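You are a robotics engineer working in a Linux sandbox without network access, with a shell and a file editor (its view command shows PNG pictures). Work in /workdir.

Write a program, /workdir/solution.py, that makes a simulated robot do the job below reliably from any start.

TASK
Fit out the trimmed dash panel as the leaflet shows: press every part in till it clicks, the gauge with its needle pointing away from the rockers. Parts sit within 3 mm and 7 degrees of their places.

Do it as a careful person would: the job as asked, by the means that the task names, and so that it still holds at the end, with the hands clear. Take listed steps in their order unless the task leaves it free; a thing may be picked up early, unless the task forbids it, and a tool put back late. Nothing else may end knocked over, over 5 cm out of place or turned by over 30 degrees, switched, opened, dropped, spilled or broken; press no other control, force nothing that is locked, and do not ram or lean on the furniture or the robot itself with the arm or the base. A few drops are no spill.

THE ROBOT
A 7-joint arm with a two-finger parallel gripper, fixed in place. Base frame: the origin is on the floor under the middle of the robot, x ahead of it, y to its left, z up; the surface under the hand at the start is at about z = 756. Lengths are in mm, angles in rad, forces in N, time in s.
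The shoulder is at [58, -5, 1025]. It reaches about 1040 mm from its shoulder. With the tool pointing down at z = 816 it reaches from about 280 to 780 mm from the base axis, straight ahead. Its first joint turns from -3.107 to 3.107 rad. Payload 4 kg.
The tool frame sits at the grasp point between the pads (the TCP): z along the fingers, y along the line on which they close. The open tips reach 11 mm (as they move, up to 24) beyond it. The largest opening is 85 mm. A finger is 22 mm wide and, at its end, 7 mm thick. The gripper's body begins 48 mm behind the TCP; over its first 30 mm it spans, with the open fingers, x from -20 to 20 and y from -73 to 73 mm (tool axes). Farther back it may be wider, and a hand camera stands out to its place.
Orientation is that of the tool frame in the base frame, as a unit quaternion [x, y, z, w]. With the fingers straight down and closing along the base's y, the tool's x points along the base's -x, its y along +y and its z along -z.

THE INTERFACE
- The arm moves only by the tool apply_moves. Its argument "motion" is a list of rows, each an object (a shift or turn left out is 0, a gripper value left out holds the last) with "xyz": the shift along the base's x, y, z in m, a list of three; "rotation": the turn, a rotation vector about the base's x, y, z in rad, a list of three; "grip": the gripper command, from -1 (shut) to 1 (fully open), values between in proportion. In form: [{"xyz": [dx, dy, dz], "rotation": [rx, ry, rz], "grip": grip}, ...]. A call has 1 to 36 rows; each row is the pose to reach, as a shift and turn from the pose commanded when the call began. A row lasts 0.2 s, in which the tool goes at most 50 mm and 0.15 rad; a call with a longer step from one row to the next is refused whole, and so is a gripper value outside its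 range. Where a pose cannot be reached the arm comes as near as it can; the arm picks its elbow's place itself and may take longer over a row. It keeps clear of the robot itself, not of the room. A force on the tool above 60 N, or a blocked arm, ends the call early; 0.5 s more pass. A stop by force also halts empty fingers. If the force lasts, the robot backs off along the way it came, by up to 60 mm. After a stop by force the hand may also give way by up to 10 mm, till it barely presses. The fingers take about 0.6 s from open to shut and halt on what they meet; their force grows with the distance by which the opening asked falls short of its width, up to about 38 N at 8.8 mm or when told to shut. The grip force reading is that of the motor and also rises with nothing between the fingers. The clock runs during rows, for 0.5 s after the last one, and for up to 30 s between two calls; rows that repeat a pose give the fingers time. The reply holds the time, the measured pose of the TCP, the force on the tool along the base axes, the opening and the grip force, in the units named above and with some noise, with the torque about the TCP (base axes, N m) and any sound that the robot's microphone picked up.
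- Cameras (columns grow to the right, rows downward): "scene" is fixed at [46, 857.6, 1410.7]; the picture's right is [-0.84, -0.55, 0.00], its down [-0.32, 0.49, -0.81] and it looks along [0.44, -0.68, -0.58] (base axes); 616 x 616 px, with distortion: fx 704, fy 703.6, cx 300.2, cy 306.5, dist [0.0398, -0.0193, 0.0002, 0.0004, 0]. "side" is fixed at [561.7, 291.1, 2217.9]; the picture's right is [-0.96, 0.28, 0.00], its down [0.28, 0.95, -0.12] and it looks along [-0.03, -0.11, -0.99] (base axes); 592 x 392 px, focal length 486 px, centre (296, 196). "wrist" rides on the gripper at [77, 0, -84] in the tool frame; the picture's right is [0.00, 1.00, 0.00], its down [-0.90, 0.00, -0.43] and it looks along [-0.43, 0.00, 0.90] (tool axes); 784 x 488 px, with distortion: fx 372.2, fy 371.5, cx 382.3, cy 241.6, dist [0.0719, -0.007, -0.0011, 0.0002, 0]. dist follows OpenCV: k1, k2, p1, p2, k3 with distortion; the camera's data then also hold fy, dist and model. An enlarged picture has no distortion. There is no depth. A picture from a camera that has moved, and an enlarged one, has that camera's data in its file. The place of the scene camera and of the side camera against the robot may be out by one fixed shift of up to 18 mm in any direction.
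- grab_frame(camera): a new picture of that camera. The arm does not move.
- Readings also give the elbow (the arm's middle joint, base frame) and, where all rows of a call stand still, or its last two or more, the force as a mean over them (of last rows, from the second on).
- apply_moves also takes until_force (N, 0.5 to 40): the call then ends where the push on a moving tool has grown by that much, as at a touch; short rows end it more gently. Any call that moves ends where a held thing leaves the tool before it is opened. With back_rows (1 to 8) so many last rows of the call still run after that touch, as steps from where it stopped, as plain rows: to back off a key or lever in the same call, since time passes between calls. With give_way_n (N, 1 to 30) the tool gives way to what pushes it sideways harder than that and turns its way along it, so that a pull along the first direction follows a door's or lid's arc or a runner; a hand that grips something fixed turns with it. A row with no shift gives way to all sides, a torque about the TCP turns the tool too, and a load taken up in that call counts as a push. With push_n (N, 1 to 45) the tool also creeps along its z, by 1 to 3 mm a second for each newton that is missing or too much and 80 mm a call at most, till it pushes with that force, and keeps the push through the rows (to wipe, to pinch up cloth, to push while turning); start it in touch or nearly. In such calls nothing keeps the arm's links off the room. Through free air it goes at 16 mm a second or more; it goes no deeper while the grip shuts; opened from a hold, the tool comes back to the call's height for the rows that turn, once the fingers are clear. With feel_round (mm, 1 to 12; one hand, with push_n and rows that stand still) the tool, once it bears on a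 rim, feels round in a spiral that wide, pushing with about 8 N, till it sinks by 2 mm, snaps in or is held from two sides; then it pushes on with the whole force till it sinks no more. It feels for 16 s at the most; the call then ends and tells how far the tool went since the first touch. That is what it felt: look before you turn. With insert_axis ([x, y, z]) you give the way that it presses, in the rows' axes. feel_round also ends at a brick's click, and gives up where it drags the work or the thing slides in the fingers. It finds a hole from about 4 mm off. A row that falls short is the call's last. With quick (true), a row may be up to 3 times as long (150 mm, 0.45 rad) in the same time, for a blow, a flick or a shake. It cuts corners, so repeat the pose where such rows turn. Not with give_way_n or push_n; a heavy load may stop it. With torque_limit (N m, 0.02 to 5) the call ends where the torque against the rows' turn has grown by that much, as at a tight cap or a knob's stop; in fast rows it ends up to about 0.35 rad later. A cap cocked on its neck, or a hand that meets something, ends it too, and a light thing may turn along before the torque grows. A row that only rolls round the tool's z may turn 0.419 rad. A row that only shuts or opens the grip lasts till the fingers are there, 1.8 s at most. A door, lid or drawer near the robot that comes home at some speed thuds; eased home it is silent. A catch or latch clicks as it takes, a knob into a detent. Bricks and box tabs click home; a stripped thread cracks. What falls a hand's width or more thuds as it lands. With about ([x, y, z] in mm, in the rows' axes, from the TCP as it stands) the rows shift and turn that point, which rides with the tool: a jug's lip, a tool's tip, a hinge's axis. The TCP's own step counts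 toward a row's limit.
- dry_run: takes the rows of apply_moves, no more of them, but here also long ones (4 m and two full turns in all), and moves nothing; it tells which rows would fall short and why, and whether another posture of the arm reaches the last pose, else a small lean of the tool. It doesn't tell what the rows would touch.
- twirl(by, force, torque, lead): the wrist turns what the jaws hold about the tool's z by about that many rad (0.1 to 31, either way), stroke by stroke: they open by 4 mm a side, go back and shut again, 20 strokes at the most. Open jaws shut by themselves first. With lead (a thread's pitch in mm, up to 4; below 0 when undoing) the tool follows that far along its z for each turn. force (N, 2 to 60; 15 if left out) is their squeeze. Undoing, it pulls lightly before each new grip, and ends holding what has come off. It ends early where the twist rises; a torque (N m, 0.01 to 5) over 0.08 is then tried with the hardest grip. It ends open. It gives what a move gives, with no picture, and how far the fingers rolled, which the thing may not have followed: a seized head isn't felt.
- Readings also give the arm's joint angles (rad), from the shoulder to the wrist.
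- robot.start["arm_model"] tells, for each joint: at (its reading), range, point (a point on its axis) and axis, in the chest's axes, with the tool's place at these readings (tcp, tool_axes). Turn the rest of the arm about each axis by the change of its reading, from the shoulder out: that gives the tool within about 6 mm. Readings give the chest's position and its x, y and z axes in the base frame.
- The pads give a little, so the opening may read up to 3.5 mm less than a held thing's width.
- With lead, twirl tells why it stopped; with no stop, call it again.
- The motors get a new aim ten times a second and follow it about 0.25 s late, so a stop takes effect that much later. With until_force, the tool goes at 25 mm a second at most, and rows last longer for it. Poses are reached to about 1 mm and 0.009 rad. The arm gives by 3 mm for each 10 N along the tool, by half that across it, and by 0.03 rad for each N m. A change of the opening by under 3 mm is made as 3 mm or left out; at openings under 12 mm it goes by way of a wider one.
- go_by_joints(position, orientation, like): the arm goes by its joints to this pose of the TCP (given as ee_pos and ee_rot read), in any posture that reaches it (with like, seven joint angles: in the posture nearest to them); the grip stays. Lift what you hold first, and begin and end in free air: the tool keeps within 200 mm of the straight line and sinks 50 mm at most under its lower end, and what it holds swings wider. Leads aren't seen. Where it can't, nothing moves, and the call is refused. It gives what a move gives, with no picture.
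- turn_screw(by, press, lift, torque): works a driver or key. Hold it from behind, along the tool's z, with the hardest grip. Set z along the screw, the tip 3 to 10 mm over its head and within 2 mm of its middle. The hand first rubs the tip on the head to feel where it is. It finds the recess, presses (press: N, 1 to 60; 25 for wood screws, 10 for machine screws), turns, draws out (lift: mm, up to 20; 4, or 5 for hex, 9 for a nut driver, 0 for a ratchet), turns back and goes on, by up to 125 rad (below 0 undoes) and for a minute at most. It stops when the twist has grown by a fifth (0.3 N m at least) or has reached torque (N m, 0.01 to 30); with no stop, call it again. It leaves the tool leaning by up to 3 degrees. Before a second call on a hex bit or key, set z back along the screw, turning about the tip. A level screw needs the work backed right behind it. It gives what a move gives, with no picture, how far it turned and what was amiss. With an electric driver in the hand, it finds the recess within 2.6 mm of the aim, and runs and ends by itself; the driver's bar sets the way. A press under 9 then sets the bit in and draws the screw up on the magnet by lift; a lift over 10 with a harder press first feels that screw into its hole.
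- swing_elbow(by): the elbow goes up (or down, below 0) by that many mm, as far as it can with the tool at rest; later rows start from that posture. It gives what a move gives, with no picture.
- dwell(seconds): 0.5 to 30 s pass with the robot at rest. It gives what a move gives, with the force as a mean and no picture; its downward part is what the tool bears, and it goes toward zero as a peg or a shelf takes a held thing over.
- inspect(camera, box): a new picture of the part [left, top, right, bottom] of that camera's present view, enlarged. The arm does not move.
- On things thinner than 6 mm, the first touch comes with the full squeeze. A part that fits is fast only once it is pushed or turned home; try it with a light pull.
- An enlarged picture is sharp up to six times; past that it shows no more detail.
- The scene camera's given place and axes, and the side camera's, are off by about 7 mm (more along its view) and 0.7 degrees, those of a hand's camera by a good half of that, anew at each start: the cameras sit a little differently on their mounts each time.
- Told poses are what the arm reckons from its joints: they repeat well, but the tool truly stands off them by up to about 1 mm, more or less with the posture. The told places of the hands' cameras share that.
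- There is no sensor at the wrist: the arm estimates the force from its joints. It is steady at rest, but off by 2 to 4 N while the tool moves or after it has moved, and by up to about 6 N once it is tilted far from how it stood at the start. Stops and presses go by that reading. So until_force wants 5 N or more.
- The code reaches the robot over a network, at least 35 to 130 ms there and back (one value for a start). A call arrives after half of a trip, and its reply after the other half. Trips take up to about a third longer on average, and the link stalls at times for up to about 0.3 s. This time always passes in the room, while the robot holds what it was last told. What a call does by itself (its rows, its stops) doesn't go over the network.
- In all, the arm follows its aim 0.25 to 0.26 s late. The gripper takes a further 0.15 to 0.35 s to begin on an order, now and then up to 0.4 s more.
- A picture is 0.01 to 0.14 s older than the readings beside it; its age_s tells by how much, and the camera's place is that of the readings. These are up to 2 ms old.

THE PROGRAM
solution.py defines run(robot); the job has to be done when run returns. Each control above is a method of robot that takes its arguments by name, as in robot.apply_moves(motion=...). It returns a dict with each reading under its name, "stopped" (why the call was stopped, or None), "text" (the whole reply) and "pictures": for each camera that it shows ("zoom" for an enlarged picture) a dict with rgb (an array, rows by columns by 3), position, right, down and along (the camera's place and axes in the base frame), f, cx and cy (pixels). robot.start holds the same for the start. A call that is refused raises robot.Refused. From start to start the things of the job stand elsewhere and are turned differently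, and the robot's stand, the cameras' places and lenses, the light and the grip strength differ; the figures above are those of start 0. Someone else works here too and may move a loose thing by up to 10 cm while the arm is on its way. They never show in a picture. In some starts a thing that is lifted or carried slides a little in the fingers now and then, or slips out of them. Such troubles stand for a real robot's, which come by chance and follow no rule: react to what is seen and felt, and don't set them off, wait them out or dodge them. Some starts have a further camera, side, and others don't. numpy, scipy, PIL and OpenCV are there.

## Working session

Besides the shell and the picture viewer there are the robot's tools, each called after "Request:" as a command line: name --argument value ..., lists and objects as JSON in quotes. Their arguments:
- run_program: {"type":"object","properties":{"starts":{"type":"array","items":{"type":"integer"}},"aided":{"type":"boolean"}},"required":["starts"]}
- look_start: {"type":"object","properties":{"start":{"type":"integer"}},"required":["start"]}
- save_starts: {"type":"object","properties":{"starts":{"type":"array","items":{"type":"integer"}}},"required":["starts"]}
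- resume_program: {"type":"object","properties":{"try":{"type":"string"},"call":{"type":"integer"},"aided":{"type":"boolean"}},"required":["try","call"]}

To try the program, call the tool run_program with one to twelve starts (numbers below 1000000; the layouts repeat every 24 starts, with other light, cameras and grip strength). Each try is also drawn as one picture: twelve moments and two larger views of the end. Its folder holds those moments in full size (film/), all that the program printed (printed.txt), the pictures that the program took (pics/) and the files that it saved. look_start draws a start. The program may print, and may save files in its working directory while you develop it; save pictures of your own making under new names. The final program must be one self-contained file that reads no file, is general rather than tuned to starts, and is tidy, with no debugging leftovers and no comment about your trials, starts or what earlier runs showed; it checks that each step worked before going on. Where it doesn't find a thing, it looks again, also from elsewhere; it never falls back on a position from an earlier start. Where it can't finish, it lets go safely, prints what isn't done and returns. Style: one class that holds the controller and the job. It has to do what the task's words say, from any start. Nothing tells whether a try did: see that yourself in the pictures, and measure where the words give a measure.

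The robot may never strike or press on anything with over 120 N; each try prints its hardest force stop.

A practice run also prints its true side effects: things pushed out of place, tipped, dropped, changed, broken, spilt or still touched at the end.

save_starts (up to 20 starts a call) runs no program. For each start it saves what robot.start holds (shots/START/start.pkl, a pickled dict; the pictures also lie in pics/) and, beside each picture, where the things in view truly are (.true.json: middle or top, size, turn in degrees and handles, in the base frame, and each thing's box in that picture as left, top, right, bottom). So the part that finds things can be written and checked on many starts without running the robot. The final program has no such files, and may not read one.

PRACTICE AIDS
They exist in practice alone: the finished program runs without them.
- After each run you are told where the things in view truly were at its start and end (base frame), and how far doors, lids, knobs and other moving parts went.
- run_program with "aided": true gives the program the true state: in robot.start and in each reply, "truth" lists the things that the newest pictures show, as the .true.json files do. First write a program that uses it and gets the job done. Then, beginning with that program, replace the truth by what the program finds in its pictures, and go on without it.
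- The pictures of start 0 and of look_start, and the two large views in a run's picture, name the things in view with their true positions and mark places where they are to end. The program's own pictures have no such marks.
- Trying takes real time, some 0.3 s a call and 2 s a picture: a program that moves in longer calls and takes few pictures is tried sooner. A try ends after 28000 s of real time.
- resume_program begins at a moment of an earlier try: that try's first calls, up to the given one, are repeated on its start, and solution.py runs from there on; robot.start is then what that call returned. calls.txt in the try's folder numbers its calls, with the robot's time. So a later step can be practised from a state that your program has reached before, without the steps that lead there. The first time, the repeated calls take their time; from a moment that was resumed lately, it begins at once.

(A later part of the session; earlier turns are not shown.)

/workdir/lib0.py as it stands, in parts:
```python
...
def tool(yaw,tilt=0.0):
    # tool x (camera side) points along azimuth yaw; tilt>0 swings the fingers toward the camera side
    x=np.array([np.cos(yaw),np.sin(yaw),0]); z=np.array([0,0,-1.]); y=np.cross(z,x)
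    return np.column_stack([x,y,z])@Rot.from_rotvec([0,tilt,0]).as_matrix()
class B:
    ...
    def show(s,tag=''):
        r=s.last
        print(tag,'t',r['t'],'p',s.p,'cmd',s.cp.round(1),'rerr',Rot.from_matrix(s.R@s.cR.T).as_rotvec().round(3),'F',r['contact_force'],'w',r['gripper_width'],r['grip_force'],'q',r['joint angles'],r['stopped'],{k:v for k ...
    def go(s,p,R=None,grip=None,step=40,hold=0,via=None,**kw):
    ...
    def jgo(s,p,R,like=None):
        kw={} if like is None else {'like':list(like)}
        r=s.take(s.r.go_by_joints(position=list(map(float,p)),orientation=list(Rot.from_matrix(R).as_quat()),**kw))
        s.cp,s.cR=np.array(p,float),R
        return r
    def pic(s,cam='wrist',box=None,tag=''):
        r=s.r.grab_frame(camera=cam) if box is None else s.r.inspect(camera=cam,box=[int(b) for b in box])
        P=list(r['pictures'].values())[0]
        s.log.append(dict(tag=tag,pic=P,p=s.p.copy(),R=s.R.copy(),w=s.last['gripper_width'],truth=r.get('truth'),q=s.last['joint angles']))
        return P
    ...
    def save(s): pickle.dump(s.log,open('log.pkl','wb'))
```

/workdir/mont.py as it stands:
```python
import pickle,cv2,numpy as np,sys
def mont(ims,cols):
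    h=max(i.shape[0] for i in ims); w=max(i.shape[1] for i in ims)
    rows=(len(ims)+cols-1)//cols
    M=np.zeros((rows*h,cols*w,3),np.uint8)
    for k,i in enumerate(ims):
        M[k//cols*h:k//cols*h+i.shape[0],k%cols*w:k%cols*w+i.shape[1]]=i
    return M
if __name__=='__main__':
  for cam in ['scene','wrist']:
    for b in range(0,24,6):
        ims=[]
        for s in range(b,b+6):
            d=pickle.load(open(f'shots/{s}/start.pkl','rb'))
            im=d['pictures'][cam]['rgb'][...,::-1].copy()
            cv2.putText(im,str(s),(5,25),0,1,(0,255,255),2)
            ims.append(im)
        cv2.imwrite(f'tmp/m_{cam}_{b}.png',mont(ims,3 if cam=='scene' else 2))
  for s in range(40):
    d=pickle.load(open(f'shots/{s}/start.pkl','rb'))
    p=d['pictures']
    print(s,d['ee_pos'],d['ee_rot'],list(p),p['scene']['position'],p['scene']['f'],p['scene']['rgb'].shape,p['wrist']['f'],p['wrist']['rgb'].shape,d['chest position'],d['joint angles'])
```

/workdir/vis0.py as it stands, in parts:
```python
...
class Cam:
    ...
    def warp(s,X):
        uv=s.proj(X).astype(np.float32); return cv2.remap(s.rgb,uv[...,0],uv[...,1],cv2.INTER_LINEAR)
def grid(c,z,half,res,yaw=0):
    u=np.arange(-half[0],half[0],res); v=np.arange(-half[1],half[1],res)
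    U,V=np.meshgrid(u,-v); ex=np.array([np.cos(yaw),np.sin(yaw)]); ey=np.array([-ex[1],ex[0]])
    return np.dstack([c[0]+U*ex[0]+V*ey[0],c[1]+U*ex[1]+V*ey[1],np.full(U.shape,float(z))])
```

View /workdir/tmp/a.png

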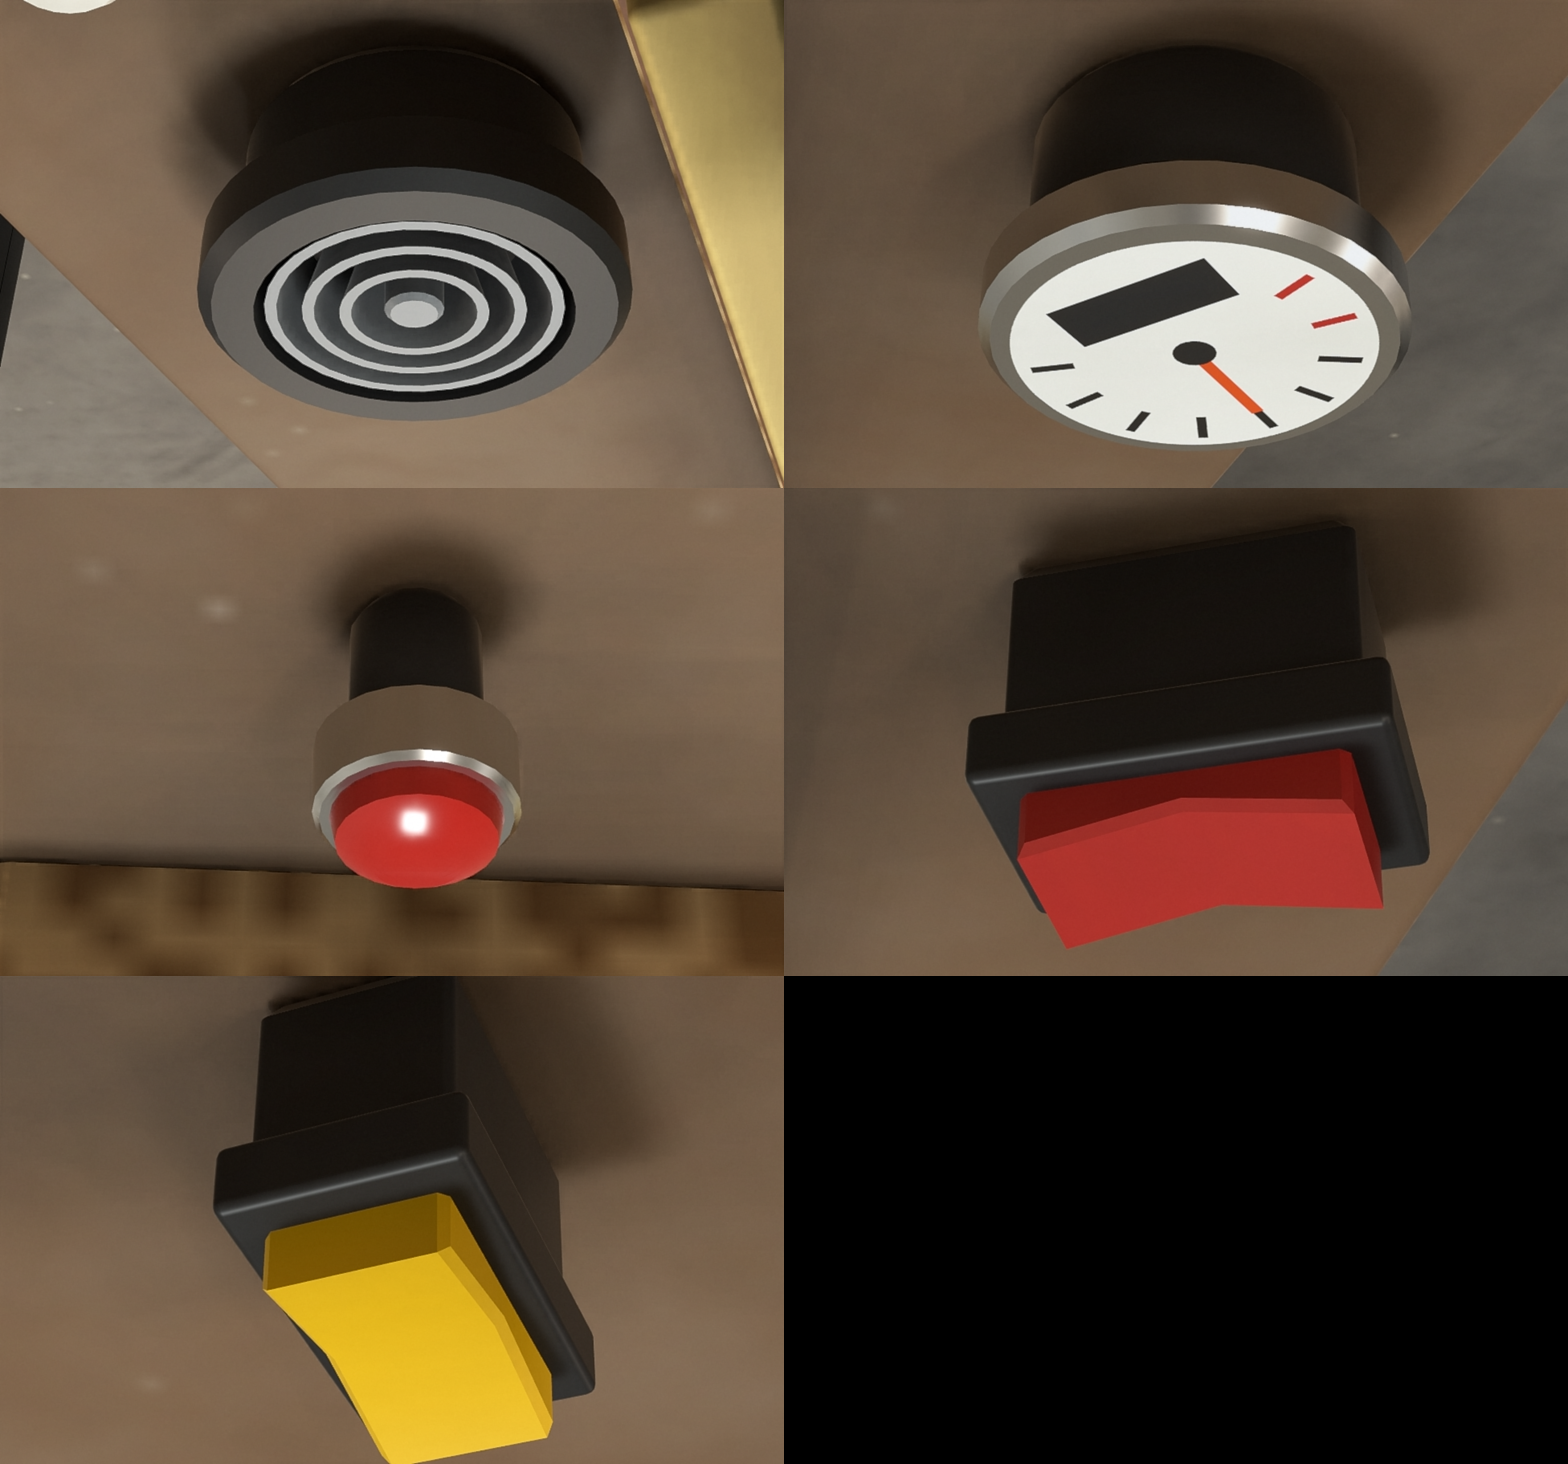

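```bash
cd /workdir; cat >> lib0.py <<'E'
    def exact(s,p,R=None,n=2,**kw):
        p=np.array(p,float); R=s.cR if R is None else R
        s.go(p,R,**kw)
        for _ in range(n):
            e=p-s.p; w=Rot.from_matrix(R@s.R.T)
            if np.linalg.norm(e)<0.25 and w.magnitude()<0.003: break
            s.go(s.cp+e,w.as_matrix()@s.cR)
    def zoomat(s,pt,half,tag=''):
        c=s.p+s.R@[76.9,0,-84.7]; A=s.R@np.array([[0,1,0],[-.9025,0,-.4306],[-.4306,0,.9025]]).T
        d=(np.array(pt)-c)@A; u=382.3+372*d[0]/d[2]; v=241.6+372*d[1]/d[2]; h=max(41,half*372/d[2]); v=np.clip(v,h,488-h); u=np.clip(u,h*1.6,784-h*1.6)
        return s.pic('wrist',[u-h*1.6,v-h,u+h*1.6,v+h],tag=tag)
def tip(w): return 11+np.sqrt(57.49**2-(37-(85.3-w)/2)**2)-44
def gv(w): return w/42.5-1
def like(p,yaw):
    a=np.arctan2(p[1],p[0]-60); return [a,0.6,0,1.3,0,1.3,(yaw-a+np.pi)%(2*np.pi)-np.pi]
E
cat lib0.py - > solution.py <<'E'
np.set_printoptions(suppress=True)
def run(robot):
    b=B(robot)
    P0=np.array([545.5-1.05,200.6-0.6]); th=-1.570
    def hole(u,v): return P0+u*np.array([np.cos(th),np.sin(th)])+v*np.array([-np.sin(th),np.cos(th)])
    R=tool(np.pi/2)
    h=hole(-50,20)
    b.jgo([*h,930],R,like=like(h,np.pi/2))
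    b.go([*h,830],grip=-1); b.show('above')
    b.go([*h,805],step=2,until_force=6); b.show('touch'); print(b.last['text'])
    b.go(b.cp+[0,0,0],hold=2); b.show('rest')
    b.go(b.cp+[0,0,-3],hold=2); b.show('-3')
    b.go(b.cp+[0,0,-3],hold=2); b.show('-6')
    b.go([*h,860],grip=gv(40)); b.show('up')
    def job(c,d,zhead,hole_,yawg,yawh,offs,tag):
        c=np.array(c,float)
        b.go([b.cp[0],b.cp[1],870],grip=gv(d+14))
        b.exact([*c,850],tool(yawg)); b.show(tag+' over')
        b.pic('wrist',tag='over'); b.zoomat([*c,760],30,'overz')
        zt=740+zhead+1+tip(d)
        b.exact([*c,zt+22]); b.zoomat([*c,760],30,'prez')
        b.exact([*c,zt]); b.show('at')
        b.go(b.cp,grip=-1); b.show('grip')
        b.go([*c,860]); b.show('lift'); b.zoomat(b.p+[0,0,-24],30,'handz')
        for o in offs:
            t=hole_+o
            b.exact([*t,zt+49+6],tool(yawh)); b.show('hover')
            if o is offs[0]: b.pic('wrist',tag='hover'); b.zoomat(b.p+[0,0,-30],35,'hoverz')
            b.go(b.cp+[0,0,-14],step=2,until_force=6); b.show('down %s'%(o,))
            if not b.last['stopped']: break
            b.go([*t,zt+49+6])
        for k in range(9):
            b.go(b.cp+[0,0,-2],hold=0); b.show('  push')
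            if 'sound' in b.last['text'] or b.last['contact_force'][2]>30: print(b.last['text']); break
        b.zoomat(b.p+[0,0,-24],30,'inz')
        b.go(b.cp,grip=gv(d+8)); b.show('open')
        b.go(b.cp+[0,0,40]); b.zoomat([*hole_,795],30,'donez')
        print([t for t in b.last['truth'] if np.hypot(*(np.array(t['centre'][:2])-hole_))<10])
    A=np.array
    job([615,-19],18,14,hole(-57,-8),np.pi/2,np.pi/2,[A([0,2.5]),A([0,2.]),A([0,1.5]),A([0,1.]),A([0,.5]),A([0,0])],'lens')
    job([471,404],16,14,hole(-143,-78),np.pi/2,np.pi/2,[A([0,2.5]),A([0,2.]),A([0,1.5]),A([0,1.]),A([0,.5]),A([0,0])],'clip')
    job([560,469],58,18,hole(-98,40),np.pi/2,np.pi/2,[A([0,2.5]),A([0,2.]),A([0,1.5]),A([0,1.]),A([0,.5]),A([0,0])],'vent')
    b.save()
E
```

```text
(no output)
```

Request:
run_program --starts '[0]' --aided true

```text
start 0: the program ran to its end; ended at 132 s after 147 calls; force stops 0; side effects: none; picture: runs/008_start0/film.png
truly, at the start (base frame, mm): round air vent middle [395.0, 253.0, 754.0], turned -174.0 degrees; round air vent middle [560.0, 469.0, 754.0], turned -127.0 degrees; round gauge middle [369.0, 41.0, 755.0], turned 52.0 degrees; orange horn button middle [539.0, -251.0, 754.0], turned 11.0 degrees; white accessory port middle [789.0, -157.0, 753.0], turned -13.0 degrees; cable grommet middle [700.0, 303.0, 749.0], turned -2.0 degrees; cable grommet middle [523.0, 600.0, 749.0], turned 111.0 degrees; white push clip middle [366.0, 436.0, 751.0], turned 125.0 degrees; white push clip middle [471.0, 404.0, 751.0], turned -35.0 degrees; white push clip middle [381.0, 319.0, 751.0], turned -66.0 degrees; white push clip middle [363.0, 361.0, 751.0], turned 171.0 degrees; red pilot lens middle [615.0, -19.0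, 753.0], turned -42.0 degrees; red rocker middle [370.0, -184.0, 755.0], turned 119.0 degrees; yellow pilot lens middle [686.0, -137.0, 753.0], turned 132.0 degrees; yellow rocker middle [481.0, -273.0, 755.0], turned 54.0 degrees; green pilot lens middle [696.0, -212.0, 753.0], turned 43.0 degrees
truly, at the end (base frame, mm): round air vent middle [395.0, 253.0, 754.0], turned -174.0 degrees; round air vent middle [585.0, 299.0, 787.0], turned -126.0 degrees; round gauge middle [369.0, 41.0, 755.0], turned 52.0 degrees; orange horn button middle [539.0, -251.0, 754.0], turned 11.0 degrees; white accessory port middle [789.0, -157.0, 753.0], turned -13.0 degrees; cable grommet middle [700.0, 303.0, 749.0], turned -2.0 degrees; cable grommet middle [523.0, 600.0, 749.0], turned 111.0 degrees; white push clip middle [366.0, 436.0, 751.0], turned 125.0 degrees; white push clip middle [467.0, 344.0, 787.0], turned -34.0 degrees; white push clip middle [381.0, 319.0, 751.0], turned -66.0 degrees; white push clip middle [363.0, 361.0, 751.0], turned 171.0 degrees; red pilot lens middle [537.0, 258.0, 789.0], turned -43.0 degrees; red rocker middle [370.0, -184.0, 755.0], turned 119.0 degrees; yellow pilot lens middle [686.0, -137.0, 753.0], turned 132.0 degrees; yellow rocker middle [481.0, -273.0, 755.0], turned 54.0 degrees; green pilot lens middle [696.0, -212.0, 753.0], turned 43.0 degrees
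ed in row 6': "the force on the tool changed by as much as was asked; the commanded pose now lies on the row's line, as far along as the tool got"}
hover t 119.8 p [584.1 299.4 833.2] cmd [584.1 299.4 833.1] rerr [ 0.004 -0.001 -0.008] F [1.2, 0.8, -0.3] w 57.1 37.9 q [0.525, 0.887, 0.014, 1.171, -0.01, 1.084, 1.059] None {}
down [0.  1.5] t 121.7 p [584.3 299.  819.2] cmd [584.1 299.4 819.1] rerr [ 0.004 -0.001 -0.008] F [0.2, 0.5, -0.4] w 57.1 37.8 q [0.524, 0.906, 0.014, 1.183, -0.009, 1.054, 1.059] None {}
  push t 122.5 p [584.2 299.3 816.9] cmd [584.1 299.4 817.1] rerr [ 0.004 -0.001 -0.008] F [-0.1, 0.7, -0.3] w 57.1 37.4 q [0.524, 0.909, 0.012, 1.185, -0.009, 1.049, 1.059] None {}
  push t 123.3 p [584.3 299.3 815.5] cmd [584.1 299.4 815.1] rerr [ 0.004 -0.001 -0.008] F [0.3, 0.7, -0.4] w 57.1 37.6 q [0.524, 0.909, 0.012, 1.187, -0.009, 1.047, 1.059] None {}
  push t 124.0 p [584.7 299.  813.3] cmd [584.1 299.4 813.1] rerr [ 0.004 -0.001 -0.008] F [0.6, 0.6, -0.3] w 57.1 37.8 q [0.524, 0.913, 0.012, 1.189, -0.009, 1.042, 1.059] None {}
  push t 124.8 p [584.6 299.3 811.7] cmd [584.1 299.4 811.1] rerr [ 0.004 -0.001 -0.008] F [0.6, 0.5, 0.9] w 57.1 38.0 q [0.524, 0.916, 0.012, 1.189, -0.009, 1.038, 1.059] None {}
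  push t 125.6 p [584.6 299.3 811.5] cmd [584.1 299.4 809.1] rerr [ 0.004 -0.001 -0.008] F [0.0, 0.3, 3.5] w 57.1 37.7 q [0.524, 0.916, 0.012, 1.187, -0.007, 1.04, 1.058] None {}
  push t 126.4 p [584.8 299.4 811.4] cmd [584.1 299.4 807.1] rerr [ 0.001 -0.004 -0.008] F [-0.8, -0.2, 6.4] w 57.1 37.9 q [0.525, 0.916, 0.014, 1.187, -0.007, 1.04, 1.058] None {}
  push t 127.1 p [585.  299.4 811.3] cmd [584.1 299.4 805.1] rerr [ 0.    -0.003 -0.008] F [-1.9, -0.9, 9.3] w 57.1 37.9 q [0.525, 0.918, 0.014, 1.185, -0.005, 1.04, 1.056] None {}
  push t 127.9 p [585.  299.4 811.2] cmd [584.1 299.4 803.1] rerr [ 0.004 -0.007 -0.008] F [-2.0, -1.0, 12.0] w 57.1 37.8 q [0.525, 0.916, 0.014, 1.19, -0.005, 1.033, 1.056] None {}
  push t 128.7 p [585.2 299.2 811.1] cmd [584.1 299.4 801.1] rerr [ 0.004 -0.007 -0.008] F [-2.4, -2.3, 14.8] w 57.1 37.4 q [0.525, 0.916, 0.014, 1.19, -0.005, 1.033, 1.056] None {}
open t 130.8 p [584.9 299.1 811.6] cmd [584.1 299.4 801.1] rerr [ 0.004 -0.004 -0.01 ] F [0.7, 0.4, 0.3] w 66.0 0.0 q [0.525, 0.915, 0.012, 1.192, -0.005, 1.033, 1.054] None {'mean force': [0.72, 0.42, 0.48]}
[{'name': 'round air vent', 'centre': [585.0, 299.0, 787.0], 'size': [58.0, 58.0, 28.0], 'yaw': -126.0, 'tilt': 0, 'foot_top_z': [773.0, 801.0]}]
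```

```bash
cd /workdir; sed -E 's/ q \[[^]]*\]//; s/rerr \[[^]]*\]//; s/the force on the tool changed by as much as was asked; the commanded pose now lies on the row.s line, as far along as the tool got/FORCE/g' runs/008_start0/printed.txt | cut -c1-210 | head -90;  python3 -c "
import cv2,pickle
from mont import mont
L=pickle.load(open('runs/008_start0/log.pkl','rb'))
ims=[cv2.resize(l['pic']['rgb'][...,::-1],None,fx=.6,fy=.6,interpolation=cv2.INTER_AREA) for l in L]
cv2.imwrite('tmp/a.png',mont(ims,4))
"
```

```text
above t 6.6 p [564.3 250.  830.1] cmd [564.4 250.  830. ]  F [0.0, 0.0, -0.5] w 0.0 31.0 None {}
touch t 9.5 p [564.8 249.8 813.8] cmd [564.8 249.8 813.8]  F [0.3, 0.4, 0.9] w 0.0 30.9 stopped in row 12: FORCE {'stopped in row 12': "FORCE"}
t: 9.5
ee_pos: [564.8, 249.8, 813.8]
ee_rot: [0.708, 0.706, -0.001, -0.001]
contact_force: [0.3, 0.4, 0.9]
ft_torque: [-0.07, 0.18, 0.18]
gripper_width: 0.0
grip_force: 30.9
joint angles: [0.49, 0.827, 0.059, 1.377, -0.054, 0.941, 1.15]
elbow: [336.0, 141.0, 1309.0]
joints allow a turn about the tool's z of: [4.887, -2.618]
chest position: [-0.0, 0.1, 1024.9]
chest axes: [[1.0, 0.0, 0.0], [0.0, 1.0, 0.0], [0.0, 0.0, 1.0]]
stopped in row 12: FORCE
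rest t 10.7 p [564.9 249.9 813.9] cmd [564.8 249.8 813.8]  F [0.5, 0.6, 0.6] w 0.0 30.8 None {'mean force': [0.45, 0.51, 0.6]}
-3 t 11.8 p [564.9 249.9 813.8] cmd [564.8 249.8 810.8]  F [-1.1, -0.2, 5.4] w 0.0 28.0 None {'mean force': [-1.18, -0.25, 5.35]}
-6 t 13.0 p [565.  249.9 813.8] cmd [564.8 249.8 807.8]  F [-2.6, -1.0, 10.2] w 0.0 27.7 None {'mean force': [-2.67, -0.99, 10.23]}
up t 14.4 p [564.3 250.8 859.4] cmd [564.4 250.  860. ]  F [0.0, 0.6, -0.4] w 40.1 0.0 None {}
lens over t 19.2 p [614.8 -18.7 849.7] cmd [615.4 -19.2 849.5]  F [0.0, 0.7, 0.0] w 32.0 0.1 None {}
at t 24.3 p [615.  -18.8 780. ] cmd [615.2 -19.4 780. ]  F [0.4, 0.8, -0.1] w 32.0 0.1 None {}
grip t 25.7 p [615.  -19.1 779.9] cmd [615.2 -19.4 780. ]  F [0.3, 0.8, -0.1] w 17.3 37.4 None {'mean force': [0.47, 0.84, 0.08]}
lift t 26.9 p [614.6 -18.8 859.9] cmd [615. -19. 860.]  F [0.8, 0.5, -0.8] w 17.3 37.3 None {}
hover t 30.7 p [537.3 259.8 834.5] cmd [537.4 259.6 834.8]  F [0.3, -0.2, -0.6] w 17.3 37.8 None {}
down [0.  2.5] t 32.6 p [537.4 259.8 829.7] cmd [537.4 259.8 829.7]  F [-0.1, -0.3, 0.8] w 17.3 37.6 stopped in row 6: FORCE {'stopped in row 6': "FORCE"}
hover t 35.9 p [536.2 259.1 834.4] cmd [536.8 258.8 834.4]  F [0.4, 1.1, -0.1] w 17.3 38.2 None {}
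down [0. 2.] t 37.5 p [536.2 258.9 829.8] cmd [536.2 258.9 829.8]  F [0.0, 0.7, 0.3] w 17.3 38.4 stopped in row 5: FORCE {'stopped in row 5': "FORCE"}
hover t 40.6 p [536.3 258.1 834.2] cmd [536.2 258.4 834.6]  F [0.4, 0.3, -0.7] w 17.3 37.5 None {}
down [0.  1.5] t 42.3 p [536.3 258.2 829.9] cmd [536.3 258.2 829.9]  F [0.7, 1.0, -0.2] w 17.3 37.5 stopped in row 6: FORCE {'stopped in row 6': "FORCE"}
hover t 45.4 p [536.  258.2 834. ] cmd [535.8 257.7 834.3]  F [-0.1, 0.7, -0.2] w 17.3 38.0 None {}
down [0. 1.] t 47.4 p [535.8 257.7 819.3] cmd [535.8 257.7 820.3]  F [0.6, 0.4, -0.3] w 17.3 37.8 None {}
  push t 48.1 p [536.3 257.5 818.6] cmd [535.8 257.7 818.3]  F [0.7, 0.2, -0.3] w 17.3 37.7 None {}
  push t 48.9 p [536.2 257.7 817.2] cmd [535.8 257.7 816.3]  F [0.8, -0.7, 2.1] w 17.3 37.8 None {}
  push t 49.7 p [536.3 257.7 817.1] cmd [535.8 257.7 814.3]  F [-0.2, -1.1, 5.7] w 17.3 37.8 None {}
  push t 50.5 p [536.4 257.7 817. ] cmd [535.8 257.7 812.3]  F [-0.8, -2.6, 9.2] w 17.3 37.4 None {}
  push t 51.2 p [536.5 257.7 816.9] cmd [535.8 257.7 810.3]  F [-1.7, -3.5, 12.4] w 17.3 37.5 None {}
  push t 52.0 p [536.5 257.2 816. ] cmd [535.8 257.7 808.3]  F [-2.0, -4.0, 14.0] w 17.3 38.1 None {'heard': 'snap'}
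  push t 52.8 p [536.5 257.2 816. ] cmd [535.8 257.7 806.3]  F [-2.9, -4.3, 17.7] w 17.3 38.1 None {}
  push t 53.6 p [536.5 257.2 816. ] cmd [535.8 257.7 804.3]  F [-4.0, -5.0, 21.4] w 17.3 37.4 None {}
  push t 54.3 p [536.5 257.2 816. ] cmd [535.8 257.7 802.3]  F [-5.2, -5.7, 24.7] w 17.3 37.4 None {}
open t 56.0 p [536.7 257.6 815.9] cmd [535.8 257.7 802.3]  F [0.9, 0.2, -0.7] w 25.8 0.0 None {'mean force': [0.71, -0.07, 0.0]}
[{'name': 'red pilot lens', 'centre': [536.0, 258.0, 789.0], 'size': [18.0, 18.0, 27.0], 'yaw': -43.0, 'tilt': 0, 'foot_top_z': [776.0, 803.0]}]
clip over t 61.3 p [470.6 403.8 849. ] cmd [470.6 404.2 849.5]  F [-0.9, 0.8, -0.2] w 29.9 0.0 None {}
at t 66.3 p [471.4 404.1 779.9] cmd [471.  404.2 780. ]  F [1.7, 0.3, -0.5] w 29.9 0.0 None {}
grip t 67.7 p [471.5 404.2 779.9] cmd [471.  404.2 780. ]  F [1.9, 0.3, -0.3] w 16.0 37.8 None {'mean force': [1.85, 0.39, -0.4]}
lift t 68.7 p [470.5 404.  859.3] cmd [471. 404. 860.]  F [0.8, 0.7, -1.0] w 16.0 37.3 None {}
hover t 71.5 p [466.2 345.4 834.1] cmd [466.6 345.4 834.7]  F [0.2, 0.1, -0.2] w 16.0 37.7 None {}
down [0.  2.5] t 73.4 p [466.6 345.6 829.9] cmd [466.6 345.6 829.9]  F [-0.1, 0.0, 0.2] w 16.0 37.9 stopped in row 5: FORCE {'stopped in row 5': "FORCE"}
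hover t 76.5 p [467.1 345.3 834.3] cmd [467.  345.1 834.2]  F [0.2, 0.4, 0.2] w 16.0 37.5 None {}
down [0. 2.] t 78.2 p [466.1 344.4 828.9] cmd [466.1 344.4 828.9]  F [0.7, 0.3, 0.3] w 16.0 37.4 stopped in row 5: FORCE {'stopped in row 5': "FORCE"}
hover t 81.2 p [466.4 344.2 833.5] cmd [466.  343.6 834.2]  F [1.6, 0.4, 0.3] w 16.0 38.3 None {}
down [0.  1.5] t 83.2 p [467.  343.9 820.2] cmd [466.  343.6 820.2]  F [1.0, 0.3, -0.2] w 16.0 37.6 None {}
  push t 84.0 p [467.1 343.7 818.1] cmd [466.  343.6 818.2]  F [0.6, 0.3, -0.1] w 16.0 37.9 None {}
  push t 84.8 p [467.2 343.7 817.4] cmd [466.  343.6 816.2]  F [0.4, 0.2, 2.4] w 16.0 37.7 None {}
  push t 85.5 p [467.3 343.7 817.3] cmd [466.  343.6 814.2]  F [-0.5, -0.6, 5.1] w 16.0 37.7 None {}
  push t 86.3 p [467.3 343.7 817. ] cmd [466.  343.6 812.2]  F [-1.4, -1.5, 8.5] w 16.0 37.5 None {}
  push t 87.1 p [467.3 343.7 816.9] cmd [466.  343.6 810.2]  F [-2.5, -2.2, 12.0] w 16.0 37.7 None {}
  push t 87.9 p [467.1 343.3 816.1] cmd [466.  343.6 808.2]  F [-2.0, -3.0, 13.3] w 16.0 37.8 None {'heard': 'snap'}
  push t 88.7 p [467.2 343.4 815.9] cmd [466.  343.6 806.2]  F [-3.1, -4.4, 16.9] w 16.0 37.8 None {}
  push t 89.4 p [467.3 343.4 815.8] cmd [466.  343.6 804.2]  F [-3.6, -4.7, 18.5] w 16.0 37.5 None {}
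  push t 90.3 p [467.5 343.5 815.7] cmd [466.  343.6 802.2]  F [-4.5, -5.6, 21.4] w 16.0 38.0 None {}
open t 92.4 p [467.2 343.4 815.7] cmd [466.  343.6 802.2]  F [1.0, -0.2, -0.6] w 24.5 0.1 None {'mean force': [1.07, 0.04, -0.55]}
[{'name': 'white push clip', 'centre': [467.0, 344.0, 787.0], 'size': [16.0, 16.0, 22.0], 'yaw': -34.0, 'tilt': 0, 'foot_top_z': [776.0, 798.0]}]
vent over t 97.8 p [560.1 469.  849.2] cmd [559.4 468.6 849.3]  F [0.9, 0.2, 0.1] w 71.7 0.0 None {}
at t 103.2 p [560.6 470.  778.7] cmd [559.6 468.9 778.4]  F [0.5, 0.5, 0.5] w 72.1 0.0 None {}
grip t 105.0 p [560.5 469.3 778.4] cmd [559.6 468.9 778.4]  F [0.7, 0.6, 0.5] w 57.1 37.4 None {'mean force': [0.72, 0.57, 0.58]}
lift t 106.2 p [560.7 469.9 859.4] cmd [560. 469. 860.]  F [0.7, 0.3, -1.0] w 57.1 37.6 None {}
hover t 109.8 p [584.9 300.8 834.2] cmd [583.8 300.7 834.1]  F [0.9, 0.8, 0.8] w 57.1 37.6 None {}
down [0.  2.5] t 111.9 p [584.8 300.6 827.7] cmd [584.8 300.6 827.7]  F [1.1, 0.8, 0.8] w 57.1 38.1 stopped in row 7: FORCE {'stopped in row 7': "FORCE"}
hover t 115.0 p [583.7 300.  833.8] cmd [584.6 299.6 833.5]  F [1.9, 1.2, -0.7] w 57.1 37.9 None {}
down [0. 2.] t 116.7 p [584.3 299.8 827.5] cmd [584.3 299.8 827.5]  F [1.4, 0.6, 1.2] w 57.1 37.1 stopped in row 6: FORCE {'stopped in row 6': "FORCE"}
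hover t 119.8 p [584.1 299.4 833.2] cmd [584.1 299.4 833.1]  F [1.2, 0.8, -0.3] w 57.1 37.9 None {}
down [0.  1.5] t 121.7 p [584.3 299.  819.2] cmd [584.1 299.4 819.1]  F [0.2, 0.5, -0.4] w 57.1 37.8 None {}
  push t 122.5 p [584.2 299.3 816.9] cmd [584.1 299.4 817.1]  F [-0.1, 0.7, -0.3] w 57.1 37.4 None {}
  push t 123.3 p [584.3 299.3 815.5] cmd [584.1 299.4 815.1]  F [0.3, 0.7, -0.4] w 57.1 37.6 None {}
  push t 124.0 p [584.7 299.  813.3] cmd [584.1 299.4 813.1]  F [0.6, 0.6, -0.3] w 57.1 37.8 None {}
  push t 124.8 p [584.6 299.3 811.7] cmd [584.1 299.4 811.1]  F [0.6, 0.5, 0.9] w 57.1 38.0 None {}
  push t 125.6 p [584.6 299.3 811.5] cmd [584.1 299.4 809.1]  F [0.0, 0.3, 3.5] w 57.1 37.7 None {}
  push t 126.4 p [584.8 299.4 811.4] cmd [584.1 299.4 807.1]  F [-0.8, -0.2, 6.4] w 57.1 37.9 None {}
  push t 127.1 p [585.  299.4 811.3] cmd [584.1 299.4 805.1]  F [-1.9, -0.9, 9.3] w 57.1 37.9 None {}
  push t 127.9 p [585.  299.4 811.2] cmd [584.1 299.4 803.1]  F [-2.0, -1.0, 12.0] w 57.1 37.8 None {}
  push t 128.7 p [585.2 299.2 811.1] cmd [584.1 299.4 801.1]  F [-2.4, -2.3, 14.8] w 57.1 37.4 None {}
open t 130.8 p [584.9 299.1 811.6] cmd [584.1 299.4 801.1]  F [0.7, 0.4, 0.3] w 66.0 0.0 None {'mean force': [0.72, 0.42, 0.48]}
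[{'name': 'round air vent', 'centre': [585.0, 299.0, 787.0], 'size': [58.0, 58.0, 28.0], 'yaw': -126.0, 'tilt': 0, 'foot_top_z': [773.0, 801.0]}]
```

View /workdir/tmp/a.png

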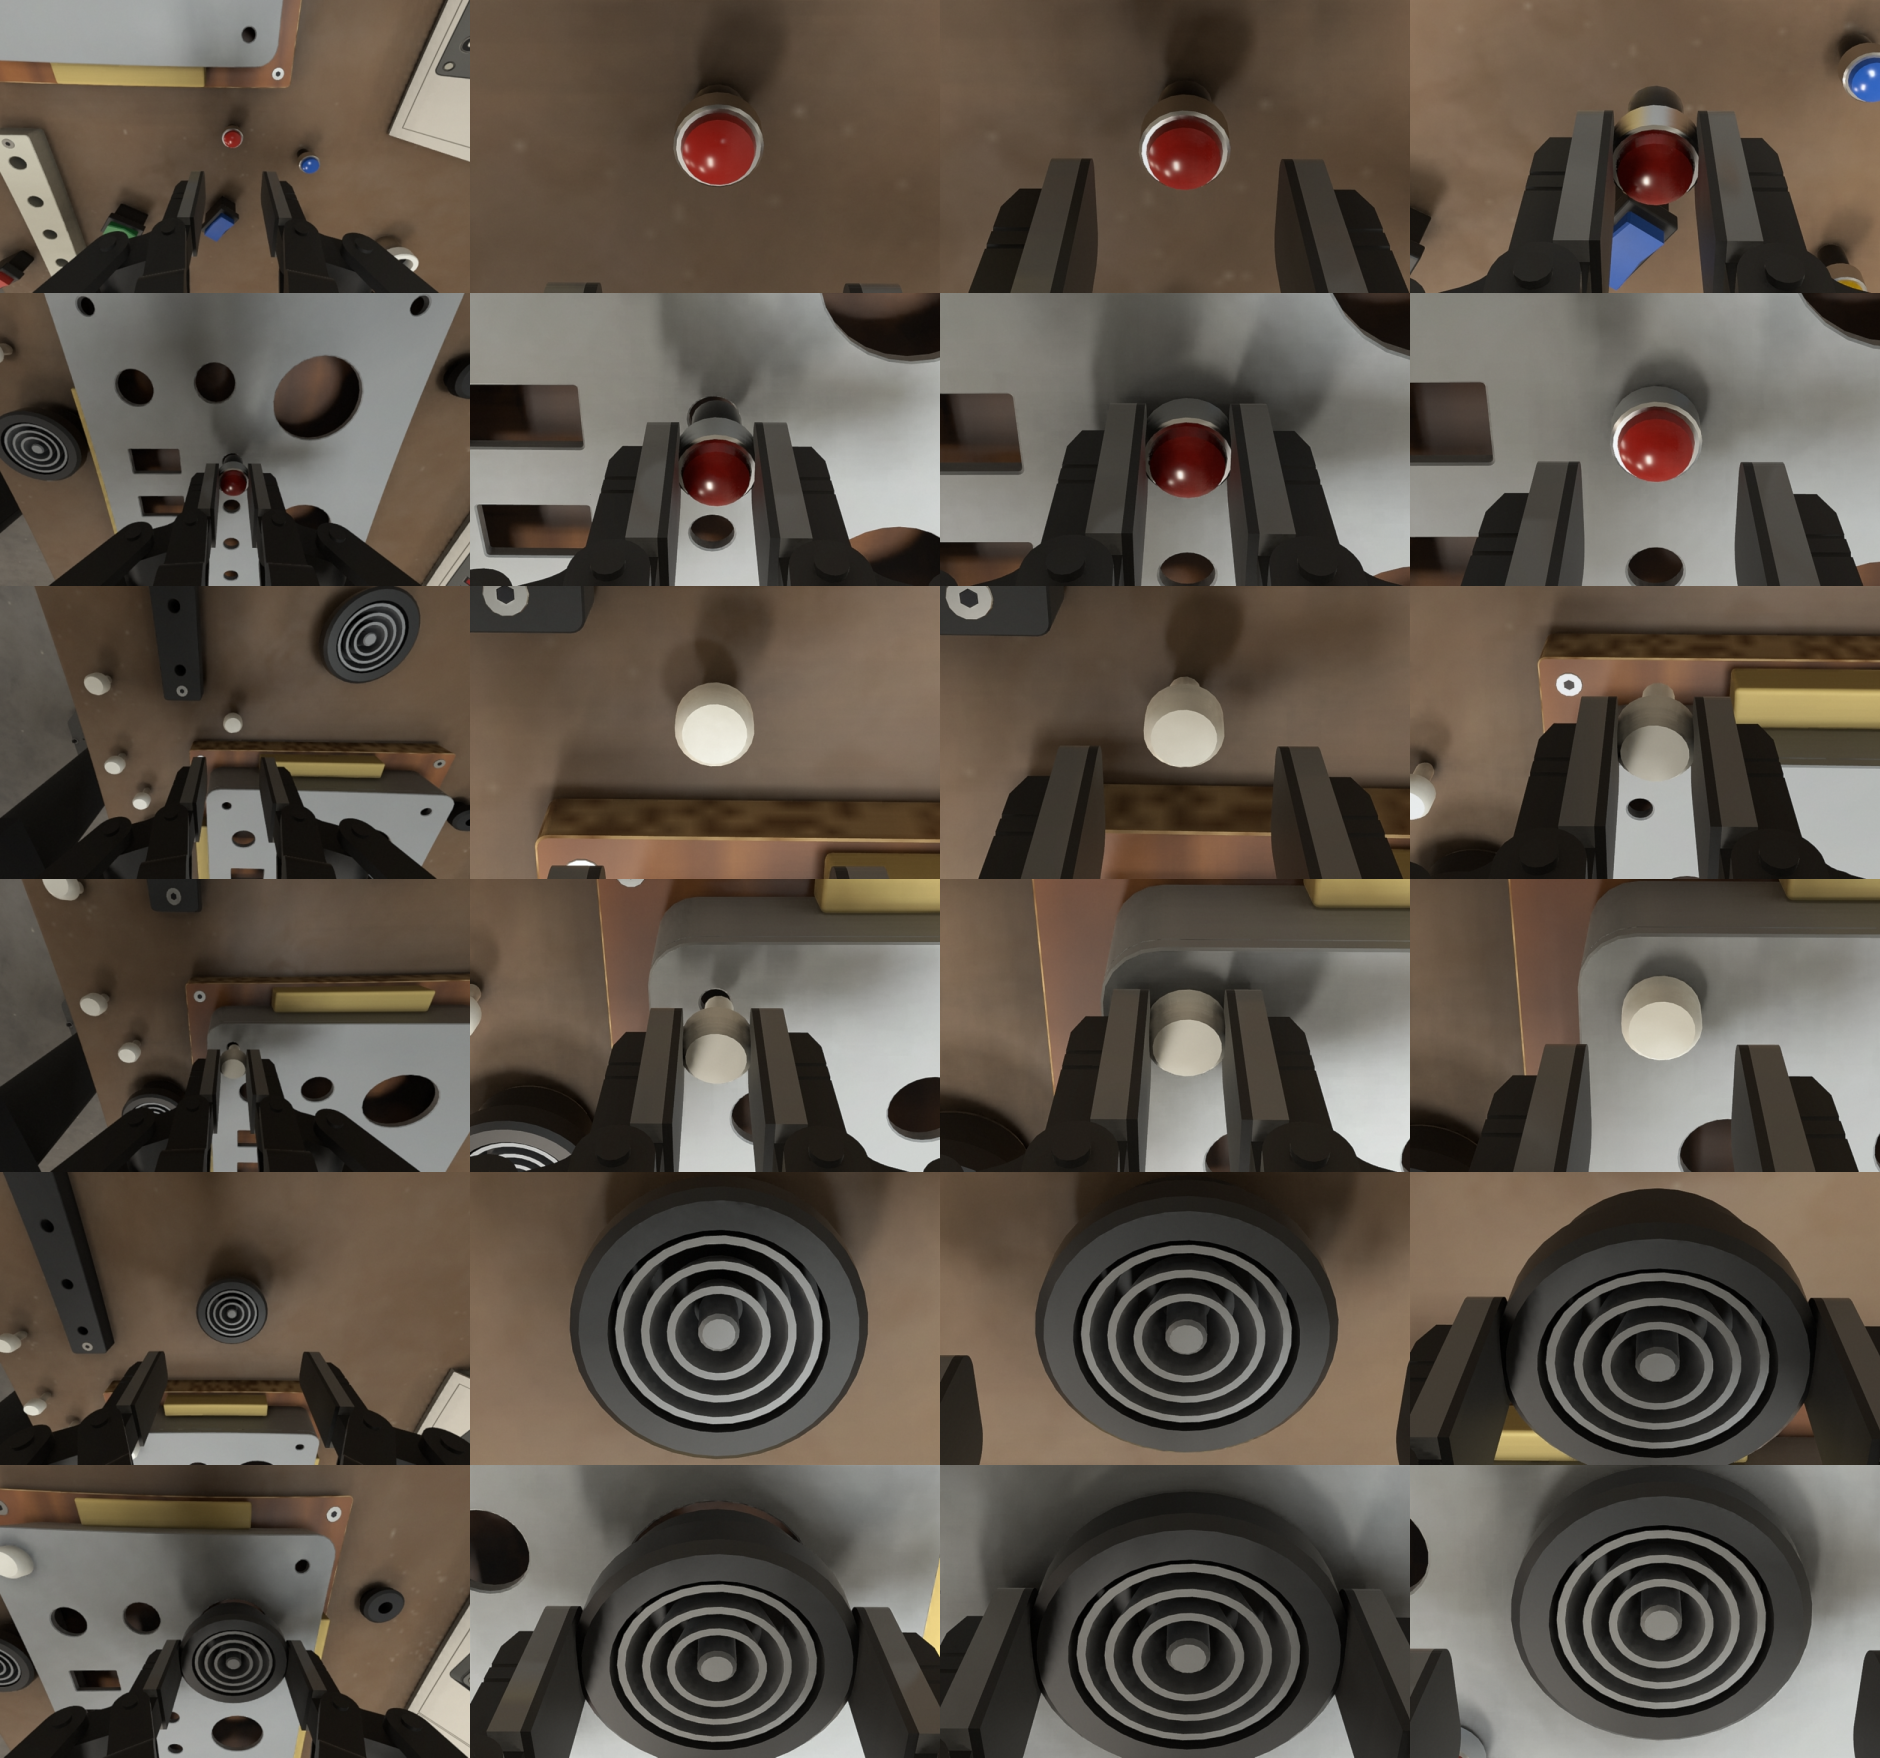

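```bash
cd /workdir; cat > a2.py <<'E'
from vis0 import *
from mont import mont
import json,time
np.set_printoptions(suppress=True,precision=1)
H=np.array([[-98,40,24.3,0],[98,40,24.3,0],[0,45,21.3,0],[-57,-8,6.3,0],[-19,-8,6.3,0],[19,-8,6.3,0],[57,-8,6.3,0],[-57,-58,9.3,15.8],[-19,-58,9.3,15.8],[19,-58,9.3,15.8],[57,-58,9.3,15.8],[-108,-18,11.3,0],[108,-18,12.8,0],[-105,-63,10.3,0],[105,-63,10.3,0],[-143,78,3.8,0],[143,78,3.8,0],[-143,-78,3.8,0],[143,-78,3.8,0]],float)
def templ(yaw,res):
    n=int(200/res); a=np.arange(-n,n+1)*res; X,Y=np.meshgrid(a,-a)
    u=X*np.cos(yaw)+Y*np.sin(yaw); v=-X*np.sin(yaw)+Y*np.cos(yaw)
    face=(abs(u)<160)&(abs(v)<95); hole=np.zeros_like(face)
    for h in H: hole|=(np.hypot(u-h[0],v-h[1])<h[2]) if h[3]==0 else (abs(u-h[0])<h[2])&(abs(v-h[1])<h[3])
    rim=(abs(u)<172)&(abs(v)<107)&~face
    f=face&~hole
    return (f/f.sum()-0.7*hole/hole.sum()-0.3*rim/rim.sum()).astype(np.float32)
res=4
T=[(y,templ(y,res)) for y in np.radians(np.arange(0,360,3))]
out={}; ims=[]; allp=[]
for s in range(24):
    d=pickle.load(open(f'shots/{s}/start.pkl','rb')); o=[]
    for cam in ('scene','side'):
        c=Cam(d['pictures'][cam]); G=grid([400,0],790,(700,1000),res); im=c.warp(G)[...,2].astype(np.float32)
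        im=np.log(im+20); im[c.warp(G).sum(2)==0]=np.median(im)
        best=(-9,)
        for y,t in T:
            r=cv2.filter2D(im,-1,t); k=np.unravel_index(r.argmax(),r.shape)
            if r[k]>best[0]: best=(r[k],*G[k][:2],y)
        o.append(best)
    sc,x,y,yaw=o[0]; out[s]=(x,y,yaw)
    ex=np.array([np.cos(yaw),np.sin(yaw)]); ey=np.array([-ex[1],ex[0]])
    hw=np.array([x,y])+H[:,:1]*ex+H[:,1:2]*ey; r=np.hypot(hw[:,0]-60,hw[:,1])
    sh=np.array([60-x,-y]); 
    print(s,[np.array([b[0]*100,b[1],b[2],np.degrees(b[3])]) for b in o],'holes r',r.min().round(),r.max().round(),'shoulder',round(sh@ex),round(sh@ey))
    for t in json.load(open(f'shots/{s}/pics/000_scene.true.json'))['things']:
        q=np.array(t['centre'][:2])-[x,y]; allp.append((q@ex,q@ey,t['size'][1]/2))
    c=Cam(d['pictures']['side']); sc,x,y,yaw=o[1]
    ims.append(c.warp(grid(np.array([x,y])+100*ey,750,(750,430),3.2,yaw))[...,::-1])
pickle.dump(out,open('tmp/panels.pkl','wb'))
allp=np.array(allp); print(allp.min(0),allp.max(0))
cv2.imwrite('tmp/a.png',mont(ims,4))
E
python3 a2.py
```

```text
0 [array([117.6, 528. , 192. , 267. ]), array([ 52.6, 552. , 196. , 270. ])] holes r 386.0 645.0 shoulder 216 -457
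1 [array([113.2, 484. , 312. , 315. ]), array([ 64.6, 456. , 328. , 315. ])] holes r 447.0 638.0 shoulder -79 -520
2 [array([112.2, 356. , 328. , 315. ]), array([ 66.2, 336. , 352. , 315. ])] holes r 383.0 545.0 shoulder 23 -441
3 [array([ 92.5, 456. , 344. , 315. ]), array([ 54.7, 432. , 344. , 315. ])] holes r 458.0 628.0 shoulder -37 -523
4 [array([ 99.9, 552. , 124. , 270. ]), array([ 42.3, 560. , 104. , 270. ])] holes r 414.0 629.0 shoulder 124 -492
5 [array([ 109.1,  304. , -332. ,  225. ]), array([  59.6,  316. , -312. ,  225. ])] holes r 339.0 527.0 shoulder -62 -407
6 [array([ 92.1, 432. , 312. , 315. ]), array([ 18.8, 412. , 420. , 186. ])] holes r 418.0 591.0 shoulder -42 -484
7 [array([130.8, 424. , 348. , 315. ]), array([ 34.8,  96. , -48. , 105. ])] holes r 445.0 602.0 shoulder -11 -503
8 [array([ 93.3, 508. , 284. , 315. ]), array([ 74.5, 468. , 324. , 315. ])] holes r 440.0 649.0 shoulder -116 -518
9 [array([ 94.1, 532. ,  40. , 270. ]), array([ 47.7, 544. ,  52. , 270. ])] holes r 407.0 580.0 shoulder 40 -472
10 [array([118.4, 484. , 236. , 315. ]), array([ 44.8, 464. , 256. , 315. ])] holes r 389.0 611.0 shoulder -133 -467
11 [array([115.8, 472. , 228. , 315. ]), array([ 55.5, 464. , 240. , 315. ])] holes r 375.0 597.0 shoulder -130 -453
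12 [array([ 91.7, 468. , 372. , 315. ]), array([ 55.3, 488. , 348. , 315. ])] holes r 488.0 652.0 shoulder -25 -552
13 [array([123.8, 348. , 412. , 315. ]), array([ 74.3, 360. , 428. , 315. ])] holes r 421.0 618.0 shoulder 88 -495
14 [array([119., 408., 384., 315.]), array([ 68.5, 384. , 384. , 315. ])] holes r 455.0 619.0 shoulder 25 -518
15 [array([117.4, 412. , 460. , 315. ]), array([ 49.5, 396. , 444. , 315. ])] holes r 501.0 688.0 shoulder 76 -574
16 [array([114.9, 604. , 140. , 270. ]), array([ 62.4, 604. , 148. , 270. ])] holes r 466.0 683.0 shoulder 140 -544
17 [array([100.9, 516. , 276. , 315. ]), array([ 79.2, 532. , 256. , 315. ])] holes r 440.0 654.0 shoulder -127 -518
18 [array([113.8, 508. , 152. , 270. ]), array([ 63.9, 500. , 148. , 270. ])] holes r 370.0 603.0 shoulder 152 -448
19 [array([107.4, 488. , 356. , 315. ]), array([ 47.9, 488. , 364. , 315. ])] holes r 485.0 661.0 shoulder -51 -554
20 [array([116.5, 376. , 320. , 315. ]), array([ 62.7, 384. , 316. , 315. ])] holes r 392.0 547.0 shoulder 3 -450
21 [array([131., 348., 328., 315.]), array([ 73.5, 348. , 340. , 315. ])] holes r 376.0 541.0 shoulder 28 -436
22 [array([117.7, 480. , 244. , 315. ]), array([ 33.9, 700. , 616. , 321. ])] holes r 392.0 609.0 shoulder -124 -470
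23 [array([ 99.7, 412. , 292. , 315. ]), array([ 62.4, 416. , 284. , 315. ])] holes r 391.0 565.0 shoulder -42 -455
[-543.8 -225.6    8. ] [544.5 306.2  29. ]
```

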